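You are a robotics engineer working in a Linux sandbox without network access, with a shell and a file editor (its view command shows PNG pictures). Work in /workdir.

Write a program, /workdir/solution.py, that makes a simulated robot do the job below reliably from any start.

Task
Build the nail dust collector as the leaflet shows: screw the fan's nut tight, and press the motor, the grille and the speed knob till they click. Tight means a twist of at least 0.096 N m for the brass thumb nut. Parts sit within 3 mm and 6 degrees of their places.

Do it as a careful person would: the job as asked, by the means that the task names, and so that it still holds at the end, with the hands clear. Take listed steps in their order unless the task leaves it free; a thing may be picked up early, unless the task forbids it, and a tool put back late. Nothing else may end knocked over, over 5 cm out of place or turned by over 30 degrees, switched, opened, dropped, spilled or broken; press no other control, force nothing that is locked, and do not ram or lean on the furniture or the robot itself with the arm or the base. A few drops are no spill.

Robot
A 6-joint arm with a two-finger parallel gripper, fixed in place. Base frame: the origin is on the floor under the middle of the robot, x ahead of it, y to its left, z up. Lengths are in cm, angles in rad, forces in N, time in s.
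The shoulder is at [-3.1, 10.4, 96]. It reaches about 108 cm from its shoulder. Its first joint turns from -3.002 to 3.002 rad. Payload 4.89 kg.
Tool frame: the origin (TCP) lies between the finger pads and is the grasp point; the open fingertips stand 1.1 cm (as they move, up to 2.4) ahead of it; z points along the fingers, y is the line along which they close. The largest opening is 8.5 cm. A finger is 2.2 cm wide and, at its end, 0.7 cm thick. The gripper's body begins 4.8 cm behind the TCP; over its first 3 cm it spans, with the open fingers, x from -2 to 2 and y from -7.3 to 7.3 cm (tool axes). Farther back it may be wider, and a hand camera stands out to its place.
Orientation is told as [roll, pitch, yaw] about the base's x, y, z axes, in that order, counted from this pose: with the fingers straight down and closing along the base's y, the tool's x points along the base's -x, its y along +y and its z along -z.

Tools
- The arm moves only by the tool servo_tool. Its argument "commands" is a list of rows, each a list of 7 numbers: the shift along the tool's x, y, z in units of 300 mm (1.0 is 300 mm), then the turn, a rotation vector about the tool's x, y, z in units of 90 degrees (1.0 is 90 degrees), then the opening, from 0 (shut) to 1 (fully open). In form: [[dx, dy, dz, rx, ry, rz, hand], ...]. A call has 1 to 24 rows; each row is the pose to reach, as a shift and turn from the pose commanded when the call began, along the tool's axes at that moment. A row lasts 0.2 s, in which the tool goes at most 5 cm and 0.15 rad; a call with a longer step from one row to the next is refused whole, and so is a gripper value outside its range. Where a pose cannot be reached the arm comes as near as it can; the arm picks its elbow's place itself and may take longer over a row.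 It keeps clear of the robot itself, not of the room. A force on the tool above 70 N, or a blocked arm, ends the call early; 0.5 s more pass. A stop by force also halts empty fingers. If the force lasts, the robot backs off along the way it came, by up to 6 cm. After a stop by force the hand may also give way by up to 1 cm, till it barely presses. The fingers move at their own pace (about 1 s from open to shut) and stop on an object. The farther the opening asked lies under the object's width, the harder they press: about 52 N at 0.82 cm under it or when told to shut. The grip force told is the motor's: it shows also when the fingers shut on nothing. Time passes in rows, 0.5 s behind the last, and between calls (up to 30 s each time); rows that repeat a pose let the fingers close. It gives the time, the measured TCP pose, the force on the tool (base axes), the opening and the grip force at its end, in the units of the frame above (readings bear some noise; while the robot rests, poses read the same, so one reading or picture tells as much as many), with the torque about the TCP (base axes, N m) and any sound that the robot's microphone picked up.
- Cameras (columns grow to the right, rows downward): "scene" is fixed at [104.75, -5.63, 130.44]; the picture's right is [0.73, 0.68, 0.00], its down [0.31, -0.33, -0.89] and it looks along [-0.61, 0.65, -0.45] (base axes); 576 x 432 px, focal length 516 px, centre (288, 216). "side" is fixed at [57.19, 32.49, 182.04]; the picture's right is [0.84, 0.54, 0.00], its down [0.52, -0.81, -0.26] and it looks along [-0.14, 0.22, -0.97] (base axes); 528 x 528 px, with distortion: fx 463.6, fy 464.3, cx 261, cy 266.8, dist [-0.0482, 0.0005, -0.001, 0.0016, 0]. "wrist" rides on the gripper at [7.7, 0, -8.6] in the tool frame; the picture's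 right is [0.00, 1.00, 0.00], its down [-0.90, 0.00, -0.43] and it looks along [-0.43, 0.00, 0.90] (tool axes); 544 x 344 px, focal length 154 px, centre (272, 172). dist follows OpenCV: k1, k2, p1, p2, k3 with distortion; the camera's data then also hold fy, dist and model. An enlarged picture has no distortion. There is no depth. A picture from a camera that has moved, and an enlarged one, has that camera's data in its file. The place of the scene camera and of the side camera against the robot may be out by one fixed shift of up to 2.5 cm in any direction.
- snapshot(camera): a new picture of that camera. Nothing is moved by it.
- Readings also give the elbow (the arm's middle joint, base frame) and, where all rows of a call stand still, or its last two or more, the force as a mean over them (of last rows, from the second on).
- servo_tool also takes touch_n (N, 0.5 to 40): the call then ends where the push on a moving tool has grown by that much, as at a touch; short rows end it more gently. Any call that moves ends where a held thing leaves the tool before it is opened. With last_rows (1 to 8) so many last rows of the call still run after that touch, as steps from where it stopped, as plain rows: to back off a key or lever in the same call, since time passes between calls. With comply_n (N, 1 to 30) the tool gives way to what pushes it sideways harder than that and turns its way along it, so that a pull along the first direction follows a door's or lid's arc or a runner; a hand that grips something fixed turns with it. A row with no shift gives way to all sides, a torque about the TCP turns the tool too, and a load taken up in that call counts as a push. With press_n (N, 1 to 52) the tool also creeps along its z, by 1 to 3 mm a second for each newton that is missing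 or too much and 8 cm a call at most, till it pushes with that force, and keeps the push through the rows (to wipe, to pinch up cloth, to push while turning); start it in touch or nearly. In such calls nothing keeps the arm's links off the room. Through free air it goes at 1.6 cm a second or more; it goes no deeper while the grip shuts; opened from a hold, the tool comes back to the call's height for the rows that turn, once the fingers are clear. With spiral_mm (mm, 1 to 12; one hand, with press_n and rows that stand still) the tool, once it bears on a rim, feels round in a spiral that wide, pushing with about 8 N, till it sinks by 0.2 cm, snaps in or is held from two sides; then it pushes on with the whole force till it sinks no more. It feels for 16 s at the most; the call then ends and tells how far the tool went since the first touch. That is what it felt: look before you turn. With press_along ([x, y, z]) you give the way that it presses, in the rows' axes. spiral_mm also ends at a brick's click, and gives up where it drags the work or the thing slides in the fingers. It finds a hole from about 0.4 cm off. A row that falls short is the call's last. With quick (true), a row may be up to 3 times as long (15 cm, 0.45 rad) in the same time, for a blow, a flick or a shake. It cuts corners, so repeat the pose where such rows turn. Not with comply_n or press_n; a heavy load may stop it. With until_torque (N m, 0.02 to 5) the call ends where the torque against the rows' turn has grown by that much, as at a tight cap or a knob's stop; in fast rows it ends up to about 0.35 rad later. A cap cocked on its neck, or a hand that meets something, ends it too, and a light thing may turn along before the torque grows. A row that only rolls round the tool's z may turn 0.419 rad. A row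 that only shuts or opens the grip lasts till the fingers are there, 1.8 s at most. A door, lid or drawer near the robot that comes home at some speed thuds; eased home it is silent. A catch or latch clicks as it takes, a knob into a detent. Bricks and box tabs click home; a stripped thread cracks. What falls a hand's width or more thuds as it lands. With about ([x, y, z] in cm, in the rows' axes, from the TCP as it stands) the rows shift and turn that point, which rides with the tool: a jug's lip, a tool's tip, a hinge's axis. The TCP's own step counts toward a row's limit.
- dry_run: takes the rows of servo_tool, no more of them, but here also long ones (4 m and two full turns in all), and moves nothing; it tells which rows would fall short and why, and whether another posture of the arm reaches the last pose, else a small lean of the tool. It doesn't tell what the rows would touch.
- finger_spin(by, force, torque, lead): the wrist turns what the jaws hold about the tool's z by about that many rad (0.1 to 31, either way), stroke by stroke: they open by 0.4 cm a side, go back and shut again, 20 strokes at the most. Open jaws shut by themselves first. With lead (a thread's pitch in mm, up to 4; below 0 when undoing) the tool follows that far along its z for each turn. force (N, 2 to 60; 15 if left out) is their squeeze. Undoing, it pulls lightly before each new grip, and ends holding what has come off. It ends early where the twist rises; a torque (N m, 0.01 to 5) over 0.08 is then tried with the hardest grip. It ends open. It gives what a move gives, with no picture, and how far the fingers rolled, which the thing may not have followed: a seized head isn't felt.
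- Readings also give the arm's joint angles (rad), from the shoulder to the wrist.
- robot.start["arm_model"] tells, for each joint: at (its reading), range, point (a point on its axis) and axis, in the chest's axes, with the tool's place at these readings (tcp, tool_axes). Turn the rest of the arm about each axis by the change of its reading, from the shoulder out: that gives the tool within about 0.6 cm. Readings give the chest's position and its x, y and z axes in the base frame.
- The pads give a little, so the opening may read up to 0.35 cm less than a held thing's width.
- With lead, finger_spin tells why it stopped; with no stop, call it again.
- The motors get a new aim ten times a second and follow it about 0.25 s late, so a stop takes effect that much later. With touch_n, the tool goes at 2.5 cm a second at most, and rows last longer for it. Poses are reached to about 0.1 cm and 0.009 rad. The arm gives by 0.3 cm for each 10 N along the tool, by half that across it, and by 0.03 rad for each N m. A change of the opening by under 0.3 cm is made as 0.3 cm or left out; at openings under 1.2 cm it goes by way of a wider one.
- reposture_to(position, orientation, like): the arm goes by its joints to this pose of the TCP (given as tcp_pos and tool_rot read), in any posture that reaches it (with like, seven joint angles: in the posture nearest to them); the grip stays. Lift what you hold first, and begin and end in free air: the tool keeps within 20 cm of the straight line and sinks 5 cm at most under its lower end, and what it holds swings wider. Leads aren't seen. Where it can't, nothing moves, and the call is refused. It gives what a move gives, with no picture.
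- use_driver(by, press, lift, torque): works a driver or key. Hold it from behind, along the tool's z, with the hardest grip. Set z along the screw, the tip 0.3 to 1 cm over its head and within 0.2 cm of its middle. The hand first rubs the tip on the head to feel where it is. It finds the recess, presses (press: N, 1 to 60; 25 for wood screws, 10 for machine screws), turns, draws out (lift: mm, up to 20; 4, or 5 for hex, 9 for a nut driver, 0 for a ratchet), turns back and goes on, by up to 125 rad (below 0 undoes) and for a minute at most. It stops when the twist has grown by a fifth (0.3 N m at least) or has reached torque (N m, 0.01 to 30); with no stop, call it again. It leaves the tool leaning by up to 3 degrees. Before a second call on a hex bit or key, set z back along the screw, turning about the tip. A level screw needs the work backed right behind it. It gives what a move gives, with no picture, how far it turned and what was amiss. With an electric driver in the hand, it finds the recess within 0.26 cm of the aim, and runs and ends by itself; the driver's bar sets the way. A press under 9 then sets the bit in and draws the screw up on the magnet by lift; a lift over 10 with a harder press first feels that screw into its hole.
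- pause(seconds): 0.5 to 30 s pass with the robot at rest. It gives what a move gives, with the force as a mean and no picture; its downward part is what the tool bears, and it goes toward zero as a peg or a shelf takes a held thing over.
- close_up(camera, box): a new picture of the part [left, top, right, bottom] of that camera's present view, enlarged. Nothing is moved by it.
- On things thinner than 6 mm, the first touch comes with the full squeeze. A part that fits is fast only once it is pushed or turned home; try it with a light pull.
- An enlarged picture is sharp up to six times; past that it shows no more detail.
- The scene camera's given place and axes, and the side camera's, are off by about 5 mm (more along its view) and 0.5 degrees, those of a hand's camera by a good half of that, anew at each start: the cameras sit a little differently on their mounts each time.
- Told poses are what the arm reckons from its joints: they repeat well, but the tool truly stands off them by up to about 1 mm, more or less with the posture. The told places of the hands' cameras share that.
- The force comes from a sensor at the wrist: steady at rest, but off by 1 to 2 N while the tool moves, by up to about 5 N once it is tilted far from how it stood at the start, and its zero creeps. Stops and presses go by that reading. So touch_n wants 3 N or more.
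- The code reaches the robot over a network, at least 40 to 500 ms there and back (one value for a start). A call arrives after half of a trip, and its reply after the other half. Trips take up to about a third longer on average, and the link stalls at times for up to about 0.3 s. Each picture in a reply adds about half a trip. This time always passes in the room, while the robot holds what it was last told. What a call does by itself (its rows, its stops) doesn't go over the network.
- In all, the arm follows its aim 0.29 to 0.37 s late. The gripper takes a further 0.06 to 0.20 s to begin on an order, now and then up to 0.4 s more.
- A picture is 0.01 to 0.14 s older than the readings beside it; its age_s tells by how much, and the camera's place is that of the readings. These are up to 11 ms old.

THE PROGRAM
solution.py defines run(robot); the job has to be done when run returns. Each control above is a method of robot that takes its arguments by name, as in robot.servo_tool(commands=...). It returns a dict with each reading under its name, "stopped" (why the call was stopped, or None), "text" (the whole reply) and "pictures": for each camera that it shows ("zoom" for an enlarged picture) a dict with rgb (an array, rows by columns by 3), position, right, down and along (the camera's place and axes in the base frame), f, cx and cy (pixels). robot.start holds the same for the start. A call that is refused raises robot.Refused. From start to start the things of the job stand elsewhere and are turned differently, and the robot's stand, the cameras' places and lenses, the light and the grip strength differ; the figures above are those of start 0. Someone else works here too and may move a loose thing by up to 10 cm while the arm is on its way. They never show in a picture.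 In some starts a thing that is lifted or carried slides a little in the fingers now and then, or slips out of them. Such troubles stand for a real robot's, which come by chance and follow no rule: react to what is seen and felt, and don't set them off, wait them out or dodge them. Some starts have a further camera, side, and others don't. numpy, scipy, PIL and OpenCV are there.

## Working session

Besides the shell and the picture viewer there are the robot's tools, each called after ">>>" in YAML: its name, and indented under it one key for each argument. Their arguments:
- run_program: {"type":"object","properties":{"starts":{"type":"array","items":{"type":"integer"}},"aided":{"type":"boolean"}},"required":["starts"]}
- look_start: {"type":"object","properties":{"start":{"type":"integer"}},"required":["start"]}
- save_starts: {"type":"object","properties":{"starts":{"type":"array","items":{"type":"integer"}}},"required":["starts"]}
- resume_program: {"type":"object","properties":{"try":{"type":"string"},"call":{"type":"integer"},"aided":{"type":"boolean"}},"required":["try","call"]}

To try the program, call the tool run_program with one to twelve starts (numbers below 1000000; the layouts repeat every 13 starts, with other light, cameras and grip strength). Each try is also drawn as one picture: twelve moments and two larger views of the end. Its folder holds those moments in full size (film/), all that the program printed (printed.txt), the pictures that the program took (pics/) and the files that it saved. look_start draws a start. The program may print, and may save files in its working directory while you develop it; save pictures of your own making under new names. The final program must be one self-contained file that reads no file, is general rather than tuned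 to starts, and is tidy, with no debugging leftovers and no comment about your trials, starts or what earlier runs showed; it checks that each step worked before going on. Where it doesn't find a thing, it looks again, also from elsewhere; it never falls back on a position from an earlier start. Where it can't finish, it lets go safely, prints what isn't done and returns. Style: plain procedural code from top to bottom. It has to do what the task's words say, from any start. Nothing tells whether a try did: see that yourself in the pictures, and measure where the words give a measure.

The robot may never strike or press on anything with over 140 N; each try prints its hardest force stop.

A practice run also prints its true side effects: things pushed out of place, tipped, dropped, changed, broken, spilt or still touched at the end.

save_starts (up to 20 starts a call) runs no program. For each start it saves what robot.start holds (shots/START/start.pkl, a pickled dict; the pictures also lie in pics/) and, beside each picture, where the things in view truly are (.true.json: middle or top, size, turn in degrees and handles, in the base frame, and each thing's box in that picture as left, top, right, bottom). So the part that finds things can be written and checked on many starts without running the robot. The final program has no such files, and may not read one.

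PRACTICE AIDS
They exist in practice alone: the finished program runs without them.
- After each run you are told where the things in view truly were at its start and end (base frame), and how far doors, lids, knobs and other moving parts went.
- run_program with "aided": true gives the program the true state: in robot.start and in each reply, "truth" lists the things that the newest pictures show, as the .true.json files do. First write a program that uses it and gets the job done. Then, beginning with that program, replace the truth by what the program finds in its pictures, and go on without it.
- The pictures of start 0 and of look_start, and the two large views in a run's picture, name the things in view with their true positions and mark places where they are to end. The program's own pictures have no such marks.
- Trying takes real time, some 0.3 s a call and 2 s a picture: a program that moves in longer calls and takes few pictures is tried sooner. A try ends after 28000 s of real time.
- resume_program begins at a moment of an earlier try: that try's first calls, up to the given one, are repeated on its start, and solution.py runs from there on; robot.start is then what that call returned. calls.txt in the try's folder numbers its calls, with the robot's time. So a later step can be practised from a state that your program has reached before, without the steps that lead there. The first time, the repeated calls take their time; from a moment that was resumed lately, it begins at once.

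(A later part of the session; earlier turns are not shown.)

View /workdir/v/a.png

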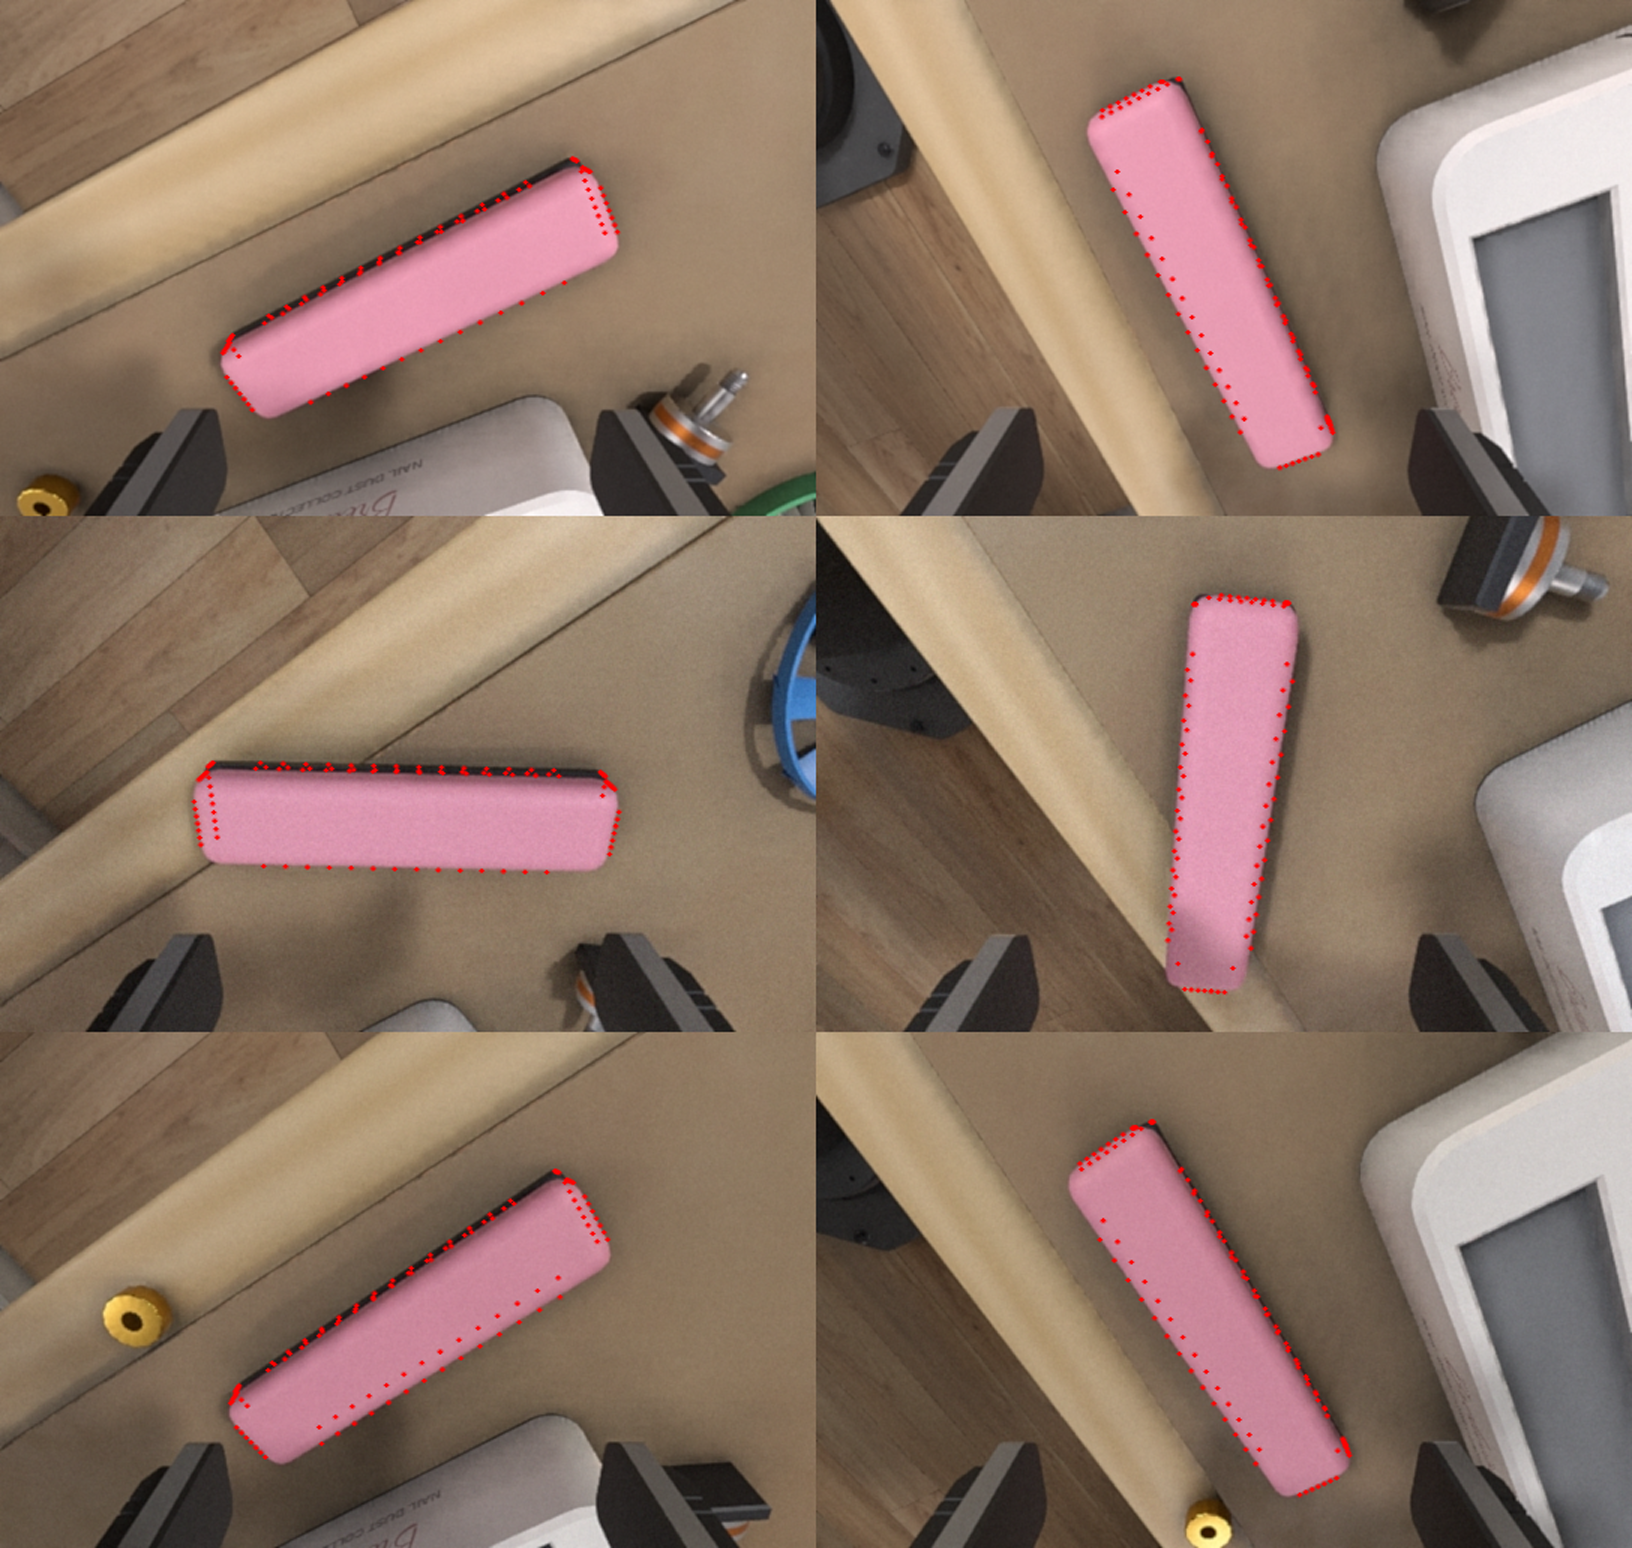

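```bash
cd /workdir && cat build.sh && wc -l src/*.py dev/*.py && cat src/a_geometry.py src/b_models.py
```

```text
#!/bin/bash
cd /workdir; cat src/*.py "$@" > solution.py; python3 -c "import ast;ast.parse(open('solution.py').read())"
   75 src/a_geometry.py
  163 src/b_models.py
  117 src/c_arm.py
  186 src/d_vision.py
  125 src/e_finding.py
  178 src/f_planning.py
  116 src/g_handling.py
   50 dev/dims.py
   10 dev/off.py
    5 dev/show.py
   54 dev/tap.py
   16 dev/truth.py
   63 dev/x_a.py
   22 dev/x_cal.py
   10 dev/x_lib.py
   77 dev/x_m.py
    8 dev/x_n.py
   15 dev/x_s.py
    2 dev/x_state.py
 1292 total
"""Builds the nail dust collector: motor, fan wheel, nut, guard, filter, grille, knob, wrist pad.

Lengths are in cm, angles in rad. A pose is a 4 x 4 matrix. Everything is measured with the hand
camera by fitting the edges of simple models to enlarged pictures.
"""
import cv2
import numpy as np
from scipy.spatial.transform import Rotation


# ---------------------------------------------------------------- geometry

UP = np.array([0.0, 0.0, 1.0])
FINGERS_DOWN = np.diag([-1.0, 1.0, -1.0])


def rot(x=0.0, y=0.0, z=0.0):
    """Rotation matrix of a rotation vector."""
    return cv2.Rodrigues(np.array([x, y, z], float))[0]


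def rotvec(matrix):
    return Rotation.from_matrix(matrix).as_rotvec()


def pose(position=(0, 0, 0), axes=np.eye(3)):
    result = np.eye(4)
    result[:3, :3], result[:3, 3] = axes, position
    return result


def inverse(frame):
    return pose(-frame[:3, 3] @ frame[:3, :3], frame[:3, :3].T)


def shifted(frame, shift):
    return pose(frame[:3, 3] + shift, frame[:3, :3])


def out_of(frame, points):
    """Points given in a frame, as seen from outside it."""
    return np.asarray(points, float) @ frame[:3, :3].T + frame[:3, 3]


def into(frame, points):
    return (np.asarray(points, float) - frame[:3, 3]) @ frame[:3, :3]


def length(vectors):
    return np.sqrt((np.asarray(vectors, float) ** 2).sum(-1))


def unit(vectors):
    return vectors / np.maximum(length(vectors), 1e-9)[..., None]


def wrap(angle):
    return (angle + np.pi) % (2 * np.pi) - np.pi


def heading(angle):
    return np.array([np.cos(angle), np.sin(angle), 0.0])


def tilt_to(axis):
    """The rotation vector that turns the vertical into this axis by the shortest way."""
    sine = np.hypot(axis[0], axis[1])
    return np.array([-axis[1], axis[0], 0.0]) * np.arctan2(sine, axis[2]) / max(sine, 1e-9)


def slant(frame):
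    """The angle between a frame's z and the vertical."""
    return np.arccos(np.clip(frame[2, 2], -1, 1))


# ---------------------------------------------------------------- models
# Colours are compared as (brightness, red against blue, purple against green), all logarithmic.
# The tone of an edge tells how the colour changes on the way out over it. ANY leaves that open,
# and NONE marks an edge that does not show.

ANY, NONE = (0, 0, 0), (np.nan,) * 3
DARK, BLACK, BLUE, GREEN = (0.7, 0.7, 0), (1, 0, 0), (0, 1, 0), (0, 0.7, 0.7)
YELLOW, PINK, WHITE = (0, -1, 0), (0, 0, -1), (-1, 0, 0)


def edge_samples(points, along, out, face_a, face_b, tone, crease, rounding=0.0):
    """Rows of: place, direction, way out, the two faces that meet, tone as outline, tone as crease, rounding."""
    columns = [np.broadcast_to(column, np.shape(points)) for column in (points, along, out, face_a, face_b, tone, crease)]
    return np.hstack([*columns, np.full((len(points), 1), rounding)])


def circle(radius, z, centre=(0, 0)):
    count = int(18 + 8 * radius)
    angle = (np.arange(count) + 0.5) * 2 * np.pi / count
    out = np.stack([np.cos(angle), np.sin(angle), 0 * angle], 1)
    return radius * out + (*centre, z), np.cross(UP, out), out


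def segment(start, end):
    start, end = np.array(start, float), np.array(end, float)
    count = int(3 + 3 * np.sqrt(length(end - start)))
    return start + np.linspace(0.12, 0.88, count)[:, None] * (end - start), unit(end - start)


def drum(radius, low, high, tone, centre=(0, 0), ends=(-1, 1)):
    """A solid cylinder along z, with the rims named in ends."""
    edges = []
    for end in ends:
        points, along, out = circle(radius, high if end > 0 else low, centre)
        edges.append(edge_samples(points, along, out + end * UP, out, end * UP, tone, ANY))
    return {"edges": edges, "drums": [(radius, low, high, np.array(centre, float), tone)]}


def hoop(inner, outer, low, high, tone):
    """A slim ring along z, through which one can see."""
    edges = []
    for radius, side in ((inner, -1), (outer, 1)):
        for z, end in ((low, -1), (high, 1)):
            points, along, out = circle(radius, z)
            edges.append(edge_samples(points, along, side * out + end * UP, side * out, end * UP, tone, NONE))
    return {"edges": edges}


def block(low, high, tone, rounding=0.0):
    """A solid box between two corners, with its edges rounded by this radius."""
    corners, axes, edges = np.array([np.add(low, rounding), np.subtract(high, rounding)]), np.eye(3), []
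    crease = NONE if rounding else ANY
    for i, j, k in ((0, 1, 2), (1, 2, 0), (2, 0, 1)):
        for a in (0, 1):
            for b in (0, 1):
                ends = corners.copy()
                ends[:, j], ends[:, k] = corners[a, j], corners[b, k]
                faces = (2 * a - 1) * axes[j], (2 * b - 1) * axes[k]
                edges.append(edge_samples(*segment(*ends), sum(faces), *faces, tone, crease, rounding))
    return {"edges": edges, "blocks": [corners]}


def ring_mark(radius, z, tone):
    """A circle on a face that looks up."""
    return {"edges": [edge_samples(*circle(radius, z), UP, UP, tone, tone)]}


def band_mark(radius, low, high, tone):
    """A coloured band round a cylinder."""
    edges = []
    for z, way in ((low, -UP), (high, UP)):
        points, along, out = circle(radius, z)
        edges.append(edge_samples(points, along, way, out, out, tone, tone))
    return {"edges": edges}


def frame_mark(centre, half, tone):
    """A rectangle on a face that looks up."""
    edges = []
    for out in np.array([(1, 0, 0), (0, 1, 0), (-1, 0, 0), (0, -1, 0)]):
        middle, side = centre + out * (*half, 0), np.cross(UP, out) * (*half, 0)
        edges.append(edge_samples(*segment(middle - side, middle + side), out, UP, UP, tone, tone))
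    return {"edges": edges}


def model(*pieces):
    joined = {key: [item for piece in pieces for item in piece.get(key, [])]
              for key in ("edges", "drums", "blocks")}
    return {**joined, "edges": np.vstack(joined["edges"])}


# The housing's frame lies in the middle of the well on the top face, with the wrist pad toward -y.
HOUSING_BOX = np.array([(-10.0, -11.5, -6.2), (10.0, 7.3, 0.0)])
WELL_RADIUS, LEDGE_RADIUS, LEDGE, WELL_FLOOR = 6.19, 5.67, -0.84, -5.56
RECESS, RECESS_HALF = np.array([0.0, -9.33, 0.0]), (7.54, 1.74)
PIN = np.array([8.28, 5.05, 0.0])
BOARD_BOX = np.array([(-31.5, -22.7, -7.0), (31.5, 8.3, -6.2)])
HOUSING_TOP = [ring_mark(WELL_RADIUS, 0, BLACK), frame_mark(RECESS, RECESS_HALF, BLACK)]
HOUSING_FACE = model(*HOUSING_TOP, frame_mark((0, -2.1, 0), (10.0, 9.4), WHITE))
HOUSING = model(*HOUSING_TOP, ring_mark(LEDGE_RADIUS, LEDGE, WHITE),
                block((-1.91, -1.91, WELL_FLOOR), (1.91, 1.91, -5.0), BLACK))
PIN_MODEL = model(drum(0.29, 0.15, 1.0, BLACK, ends=(1,)))

# Each part's frame lies in the middle of its underside, with z along its axis.
MODELS = {
    "motor": model(block((-1.5, -1.5, 0), (1.5, 1.5, 0.7), DARK), drum(1.48, 0.7, 1.87, ANY, ends=(1,)),
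                   band_mark(1.49, 1.02, 1.49, YELLOW), drum(0.36, 1.87, 3.44, ANY, ends=()),
                   drum(0.29, 3.44, 4.3, ANY, ends=(1,))),
    "wheel": model(drum(5.1, 0.0, 0.65, BLUE), drum(1.5, 0.65, 1.5, ANY, ends=(1,)), ring_mark(0.38, 1.5, BLACK)),
    "nut": model(drum(1.1, 0, 1.1, YELLOW), ring_mark(0.4, 1.1, BLACK)),
    "guard": model(drum(6.03, 0, 0.25, DARK), ring_mark(5.42, 0.2, np.negative(DARK)),
                   drum(1.2, 0.25, 1.5, DARK, ends=(1,))),
    "filter": model(drum(6.0, 0, 1.15, GREEN), ring_mark(5.68, 1.15, np.negative(GREEN)),
                    drum(1.74, 1.15, 2.35, GREEN, ends=(1,))),
    "grille": model(drum(6.6, 0, 1.1, ANY), ring_mark(5.8, 1.1, BLACK), drum(2.1, 1.1, 2.2, ANY, ends=(1,))),
    "knob": model(drum(1.07, 0, 1.87, DARK)),
    "pad": model(block((-7.45, -1.65, 0), (7.45, 1.65, 0.9), DARK), block((-7.45, -1.65, 0.9), (7.45, 1.65, 2.35), PINK)),
}


# Name, half measures of the outline, height; width at the grip and the lowest height for the fingertips;
# place in the housing's frame and the number of ways round that the part fits there.
PARTS = {name: dict(zip(("label", "half", "height", "width", "tips", "seat", "ways"), row)) for name, row in {
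    "motor": ("fan motor", (1.5, 1.5), 4.3, 2.96, 0.88, (0, 0, WELL_FLOOR), 4),
    "wheel": ("fan wheel", (5.1,), 1.5, 2.88, 0.8, (0, 0, -3.7), 24),
    "nut": ("thumb nut", (1.1,), 1.1, 2.18, 0.22, (0, 0, -2.2), 24),
    "guard": ("finger guard", (6.0,), 1.5, 2.4, 0.45, (0, 0, LEDGE), 24),
    "filter": ("filter", (6.0,), 2.4, 3.48, 1.35, (0, 0, -0.6), 24),
    "grille": ("grille", (6.5,), 2.2, 4.2, 1.3, (0, 0, 0), 24),
    "knob": ("speed knob", (1.05,), 1.9, 2.1, 0.6, PIN, 24),
    "pad": ("wrist pad", (7.5, 1.7), 2.5, 3.4, 1.0, RECESS - (0, 0, 0.8), 2),
}.items()}


def tip_reach(width):
    """How far the fingertips stand ahead of the TCP at this opening."""
    return np.sqrt(5.7 ** 2 - (width / 2 - 0.55) ** 2) - 3.25


def hand_model(width):
    """The parts of the gripper that the hand camera cannot see through."""
    half, tip = width / 2, tip_reach(width)
    pieces = [block((-2.1, -7.6, -15), (2.1, 7.6, -4.7), ANY)]
    for side in (1, -1):
        for inner, outer, end, depth in ((-0.1, 0.85, 0.05, 1.25), (0.5, 1.6, -0.6, 1.25), (-0.3, 3.2, -3.6, 1.5)):
            y = np.sort([side * (half + inner), side * (half + outer)])
            pieces.append(block((-depth, y[0], tip - 8), (depth, y[1], tip + end), ANY))
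    return model(*pieces)


def pad_model(width, half_breadth=1.1, short=0.14, thickness=0.66):
    """The outline of the two finger pads."""
    edges, tip = [], tip_reach(width) - short
    for side in (1, -1):
        inner, outer, inward = side * width / 2, side * (width / 2 + thickness), (0, -side, 0)
        for start, end, out, tone in (
                ((0.8, inner, tip), (-0.8, inner, tip), inward, BLACK),
                ((-half_breadth, inner, tip - 0.6), (-half_breadth, inner, tip - 3.5), inward, BLACK),
                ((half_breadth, inner + side * 0.1, tip - 0.33), (half_breadth, outer, tip - 0.33), UP, BLACK)):
            edges.append(edge_samples(*segment(start, end), out, inward, inward, tone, tone))
    return model({"edges": edges})
```

```bash
cd /workdir && cat src/c_arm.py src/d_vision.py
```

```text
# ---------------------------------------------------------------- moving the arm

FULL_OPENING = 8.5


def arm_lengths(arm_model, chest):
    """The arm's measures, from the axes of its joints."""
    points = np.array(arm_model["point"] + [arm_model["tcp"]]) + chest
    sideways = np.array(arm_model["axis"][1])
    spans = [points[j] - points[i] for i, j in ((1, 3), (3, 4), (5, 6))]
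    upper, fore, wrist = (length(span - sideways * (span @ sideways)) for span in spans)
    hand = abs((points[7] - points[5]) @ np.array(arm_model["tool_axes"][2]))
    return {"base": points[0], "upper": upper, "fore": fore, "hand": hand,
            "wrist": abs(spans[2] @ np.array(arm_model["axis"][5])),
            "offset": (points[5] - points[0]) @ sideways}


def posture(job, tool):
    """How the arm stands at a tool pose: spare reach, the turn of the last joint, points of the wrist."""
    arm = job["arm"]
    wrist = tool[:3, 3] - arm["hand"] * tool[:3, 2]
    span = wrist - arm["base"]
    bearing = np.arctan2(span[1], span[0]) - np.arcsin(min(1, arm["offset"] / np.hypot(*span[:2])))
    sideways = heading(bearing + np.pi / 2)
    across = np.cross(tool[:3, 2], sideways)
    outward = unit(across)
    knuckle = wrist - arm["wrist"] * outward
    fore_end = knuckle - arm["offset"] * sideways
    roll = np.arctan2(tool[:3, 1] @ outward, -tool[:3, 0] @ outward)
    return {"spare": arm["upper"] + arm["fore"] - length(fore_end - arm["base"]), "roll": roll,
            "bearing": bearing, "bend": length(across), "links": np.array([wrist, knuckle, fore_end])}


def reachable(job, tool, spare=0.8):
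    stance = posture(job, tool)
    return stance["spare"] > spare and abs(stance["roll"]) < 2.75 and stance["bend"] > 0.45


def bearing_of(job, point):
    """The direction from the robot to a point."""
    span = point[:2] - job["arm"]["base"][:2]
    return np.arctan2(span[1], span[0])


def within_reach(job, tool, spare=1.0):
    """The pose, drawn in toward the robot as far as the arm's length requires."""
    inward = -heading(bearing_of(job, tool[:3, 3]))
    for _ in range(4):
        tool = shifted(tool, inward * max(0, spare - posture(job, tool)["spare"]))
    return tool


def record(job, reply):
    """Keeps what a reply tells about the hand and what was heard."""
    job["tool"] = pose(reply["tcp_pos"], Rotation.from_euler("xyz", reply["tool_rot"]).as_matrix() @ FINGERS_DOWN)
    job["width"] = reply["gripper_width"]
    job["force"] = np.array(reply.get("mean force", reply["ft_force"]), float)
    heard = " ".join(line for line in reply["text"].splitlines() if line.startswith("heard"))
    job["clicks"] += "snap" in heard or "click" in heard
    return reply


def send(job, poses, **options):
    """Leads the tool through poses, reckoned from where it stands, with the opening in job["grip"]."""
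    back = inverse(job["tool"])
    rows = []
    for step in poses:
        step = back @ step
        row = [*step[:3, 3] / 30, *rotvec(step[:3, :3]) / (np.pi / 2), min(1, job["grip"] / FULL_OPENING)]
        rows.append([float(value) for value in row])
    return record(job, job["robot"].servo_tool(commands=rows, **options))


def attitude(job, tool):
    """The tool's tilt and its yaw, counted so that the last joint stays within its range."""
    tilt = tilt_to(-tool[:3, 2])
    level = rot(*-tilt) @ tool[:3, :3] @ FINGERS_DOWN
    bearing = posture(job, tool)["bearing"]
    return np.array([tilt[0], tilt[1], bearing + wrap(np.arctan2(level[1, 0], level[0, 0]) - bearing)])


def path(job, stops, pace):
    """Poses a row apart that lead through the stops. The last step is short, so that the arm lands exactly."""
    poses, start = [], job["tool"]
    for stop in stops:
        first, last = attitude(job, start), attitude(job, stop)
        way, turn = length(stop[:3, 3] - start[:3, 3]), length(last[:2] - first[:2]) + abs(last[2] - first[2])
        count = max(1, int(np.ceil(max(way / pace, turn / 0.135))))
        shares = list(np.arange(1, count + 1) / count)
        ending = 1 / max(way / 0.35, turn / 0.03, 1)
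        if stop is stops[-1] and ending < 0.6 / count:
            shares.insert(-1, 1 - ending)
        for share in shares:
            tilt_x, tilt_y, yaw = first + share * (last - first)
            poses.append(pose(start[:3, 3] + share * (stop[:3, 3] - start[:3, 3]),
                              rot(tilt_x, tilt_y) @ rot(z=yaw) @ FINGERS_DOWN))
        start = stop
    return poses


def move(job, *stops, pace=3.5, **options):
    """Moves in straight lines through the stops. Tells whether it got there without being stopped."""
    poses = [within_reach(job, step, 0.2) for step in path(job, stops, pace)]
    while poses:
        count = len(poses) if len(poses) <= 21 else 18
        batch, poses = poses[:count], poses[count:]
        reply = send(job, batch, **options)
        if reply["stopped"] or "out of reach" in reply["text"]:
            return False
    return True


def set_grip(job, width):
    job["grip"] = width
    return send(job, [job["tool"]] * 3)


# ---------------------------------------------------------------- pictures and edge fitting

CAMERA_MOUNT = pose((7.63, 0, -8.64), rot(y=-0.4447) @ rot(z=np.pi / 2))


def colours(rgb):
    level = np.log(cv2.GaussianBlur(rgb.astype(np.float32), (0, 0), 0.9) + 25)
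    red, green, blue = level[..., 0], level[..., 1], level[..., 2]
    return np.dstack([(red + green + blue) / 6, red - blue, (red + blue) / 2 - green])


def view_of(picture):
    axes = np.array([picture["right"], picture["down"], picture["along"]]).T
    return {"camera": pose(picture["position"], Rotation.from_matrix(axes).as_matrix()), "f": picture["f"],
            "centre": np.array([picture["cx"], picture["cy"]]) - 0.5,
            "rgb": picture["rgb"], "colours": colours(picture["rgb"]), "blockers": []}


def camera_of(job, view):
    return view["tool"] @ job["mount"] if "tool" in view else view["camera"]


def project(job, view, points):
    seen = into(camera_of(job, view), points)
    return view["centre"] + view["f"] * seen[..., :2] / np.maximum(seen[..., 2:], 1e-3)


def sight_lines(job, view, pixels):
    flat = (np.asarray(pixels, float) - view["centre"]) / view["f"]
    return np.concatenate([flat, np.ones_like(flat[..., :1])], -1) @ camera_of(job, view)[:3, :3].T


def photo(job, points):
    """A picture from the hand camera, enlarged so that it just holds the points."""
    lens = job["robot"].start["pictures"]["wrist"]
    size = np.array(lens["rgb"].shape[1::-1])
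    whole = {"tool": job["tool"], "f": lens["f"], "centre": np.array([lens["cx"], lens["cy"]])}
    pixels = np.clip(project(job, whole, points), 0, size)
    half = size * np.clip((np.ptp(pixels, axis=0) / size).max(), 1 / 5.9, 1) / 2
    middle = np.clip((pixels.min(0) + pixels.max(0)) / 2, half, size - half)
    box = [int(round(value)) for value in (*(middle - half), *(middle + half))]
    view = view_of(job["robot"].close_up(camera="wrist", box=box)["pictures"]["zoom"])
    view["tool"] = pose(job["tool"][:3, 3], view["camera"][:3, :3] @ CAMERA_MOUNT[:3, :3].T)
    view["width"] = job["width"]
    view["blockers"] = [(view["tool"], hand_model(job["width"]))]
    return view


def around(centre, radius, height=0.0):
    """Points that enclose an upright cylinder."""
    rim = circle(radius, 0)[0] + centre
    return np.vstack([rim, rim + height * UP])


def slab_span(starts, ways, low, high):
    """Where lines enter and leave the space between two bounds."""
    ways = np.where(np.abs(ways) < 1e-9, 1e-9, ways)
    first, second = (low - starts) / ways, (high - starts) / ways
    return np.minimum(first, second), np.maximum(first, second)


def hidden(shape, points, eye, skin=0.02):
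    """Which points the solids of a model hide from the eye."""
    ways, result = eye - points, np.zeros(len(points), bool)
    for low, high in shape["blocks"]:
        enter, leave = slab_span(points, ways, low + skin, high - skin)
        result |= np.maximum(enter.max(1), 0) < np.minimum(leave.min(1), 1)
    for radius, low, high, centre, _ in shape["drums"]:
        enter, leave = slab_span(points[:, 2], ways[:, 2], low + skin, high - skin)
        off, flat = points[:, :2] - centre, ways[:, :2]
        a, b = (flat ** 2).sum(1) + 1e-12, (off * flat).sum(1)
        root = np.sqrt(np.maximum(b * b - a * ((off ** 2).sum(1) - (radius - skin) ** 2), 0))
        result |= np.maximum(np.maximum(enter, (-b - root) / a), 0) < np.minimum(np.minimum(leave, (root - b) / a), 1)
    return result


def hidden_by_housing(housing, points, eye):
    points, eye = into(housing, points), into(housing, eye)
    outside = hidden({"blocks": [HOUSING_BOX], "drums": []}, points, eye, 0.1)
    inside = np.zeros(len(points), bool)
    for z, radius in ((0, WELL_RADIUS - 0.15), (LEDGE, LEDGE_RADIUS - 0.1)):
        share = (z - points[:, 2:]) / np.maximum(eye[2] - points[:, 2:], 1e-6)
        inside |= (points[:, 2] < z - 0.2) & (length((points + share * (eye - points))[:, :2]) > radius)
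    return np.where(length(points[:, :2]) < WELL_RADIUS, inside, outside)


def visible_edges(shape, eye):
    """Place, direction, way out and tone of the edge samples that face the eye, in the model's frame."""
    edges = shape["edges"]
    facing_a = ((eye - edges[:, :3]) * edges[:, 9:12]).sum(1) > 0
    facing_b = ((eye - edges[:, :3]) * edges[:, 12:15]).sum(1) > 0
    tones = np.where((facing_a & facing_b)[:, None], edges[:, 18:21], edges[:, 15:18])
    bulge = unit(np.cross(eye - edges[:, :3], edges[:, 3:6]))
    bulge *= edges[:, 21:] * np.sign((bulge * edges[:, 6:9]).sum(1, keepdims=True))
    rows = [np.hstack([edges[:, :3] + bulge, edges[:, 3:9], tones])[(facing_a | facing_b) & np.isfinite(tones[:, 0])]]
    for radius, low, high, centre, tone in shape["drums"]:
        toward = eye[:2] - centre
        spread = np.arccos(min(1, radius / max(length(toward), 1e-6)))
        heights = np.linspace(low, high, int(4 + 2.5 * (high - low)))[1:-1]
        for side in (1, -1):
            out = heading(np.arctan2(toward[1], toward[0]) + side * spread)
            flank = np.tile([*(centre + radius * out[:2]), 0, *UP, *out, *tone], (len(heights), 1))
            flank[:, 2] = heights
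            rows.append(flank)
    rows = np.vstack(rows)
    return rows[~hidden(shape, rows[:, :3], eye)]


def find_edges(view, pixels, normals, tones, reach):
    """Looks along the normals for the edge of each tone. Gives how far off it lies and how strong it is."""
    step = max(1.0, reach / 12)
    offsets = np.arange(-np.ceil(reach / step) - 2, np.ceil(reach / step) + 3) * step
    profile = 0
    for aside in (-1.5, 0, 1.5):
        spots = (pixels + aside * normals[:, ::-1] * (1, -1))[:, None] + offsets[:, None] * normals[:, None]
        profile = profile + cv2.remap(view["colours"], spots.astype(np.float32), None, cv2.INTER_LINEAR,
                                      borderMode=cv2.BORDER_REPLICATE) / 3
    change = (profile[:, 2:] - profile[:, :-2]) / 2
    strength = np.where(tones.any(1)[:, None], np.maximum((change * tones[:, None]).sum(2), 0), length(change))
    inner, offsets = strength[:, 1:-1], offsets[2:-2]
    peaks = (inner >= strength[:, :-2]) & (inner > strength[:, 2:])
    merit = np.where(peaks, np.sqrt(inner), 0) * np.exp(-(offsets / reach) ** 2)
    row, best = np.arange(len(pixels)), merit.argmax(1)
    before, top, after = strength[row, best], strength[row, best + 1], strength[row, best + 2]
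    fraction = np.clip(0.5 * (before - after) / np.minimum(before - 2 * top + after, -1e-9), -0.5, 0.5)
    return offsets[best] + step * fraction, np.where(merit.max(1) > 0, top, 0)


def match_edges(job, view, shape, frame, reach, blockers):
    """Compares a model with a picture. For each edge sample in view: its miss in pixels, its weight,
    and how it moves with the model's pose and with the camera's."""
    camera = camera_of(job, view)
    eye = camera[:3, 3]
    edges = visible_edges(shape, into(frame, eye))
    points = out_of(frame, edges[:, :3])
    pixels = project(job, view, points)
    keep = ((pixels > 3) & (pixels < np.array(view["rgb"].shape[1::-1]) - 4)).all(1)
    for other_frame, other in blockers:
        keep &= ~hidden(other, into(other_frame, points), into(other_frame, eye))
    if "housing" in job:
        keep &= ~hidden_by_housing(frame if shape is HOUSING else job["housing"], points, eye)
    if keep.sum() < 4:
        return np.zeros(0), np.zeros(0), np.zeros((0, 12))
    edges, points, pixels = edges[keep], points[keep], pixels[keep]
    seen = into(camera, points)
    turn = frame[:3, :3].T @ camera[:3, :3]
    planes = np.cross(seen, edges[:, 3:6] @ turn)
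    planes *= np.sign((planes * (edges[:, 6:9] @ turn)).sum(1) + 1e-12)[:, None]
    planes /= np.maximum(length(planes[:, :2]), 1e-9)[:, None]
    scale = view["f"] / seen[:, 2:]
    reach = max(2.5, reach * scale.mean())
    miss, strength = find_edges(view, pixels, planes[:, :2], edges[:, 9:], reach)
    weight = np.clip(strength / 0.012 - 0.5, 0, 1) / (1 + (miss / max(0.8, reach / 4)) ** 2)
    slope = planes * scale
    in_base = slope @ camera[:3, :3].T
    return miss, weight, np.hstack([in_base, np.cross(points - frame[:3, 3], in_base), -slope, np.cross(slope, seen)])


def fit(job, views, shape, frame, spread, reaches, mount_spread=None):
    """Fits a model's pose to pictures, looking ever less far for its edges. Spread tells how sure the first
    guess is (shifts and turns along the base's axes). With mount_spread, the camera's mount is fitted too.
    Gives the pose and the share of the edges that were found where they belong."""
    sureness = 1 / np.maximum(np.r_[spread, mount_spread or [0] * 6], 1e-6) ** 2
    total, quality = np.zeros(12), 0.0
    for reach in reaches:
        normal, pull, found = np.diag(sureness), -sureness * total, []
        for view in views:
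            miss, weight, slopes = match_edges(job, view, shape, frame, reach, view["blockers"])
            found.append((weight > 0.1) * np.exp(-(miss / 2) ** 2))
            matches = [(miss, weight, slopes)]
            if mount_spread:
                miss, weight, slopes = match_edges(job, view, pad_model(view["width"]), view["tool"], reach, [])
                matches.append((miss, weight, slopes * np.repeat([0, 1], 6)))
            for miss, weight, slopes in matches:
                weight = weight * 30 / (30 + len(miss))
                normal, pull = normal + slopes.T @ (slopes * weight[:, None]), pull + slopes.T @ (miss * weight)
        step = np.linalg.solve(normal, pull)
        total += step
        frame = pose(frame[:3, 3] + step[:3], rot(*step[3:6]) @ frame[:3, :3])
        if mount_spread:
            job["mount"] = job["mount"] @ pose(step[6:9], rot(*step[9:]))
        found = np.concatenate(found)
        quality = found.sum() / max(len(found), 20)
    return frame, quality
```

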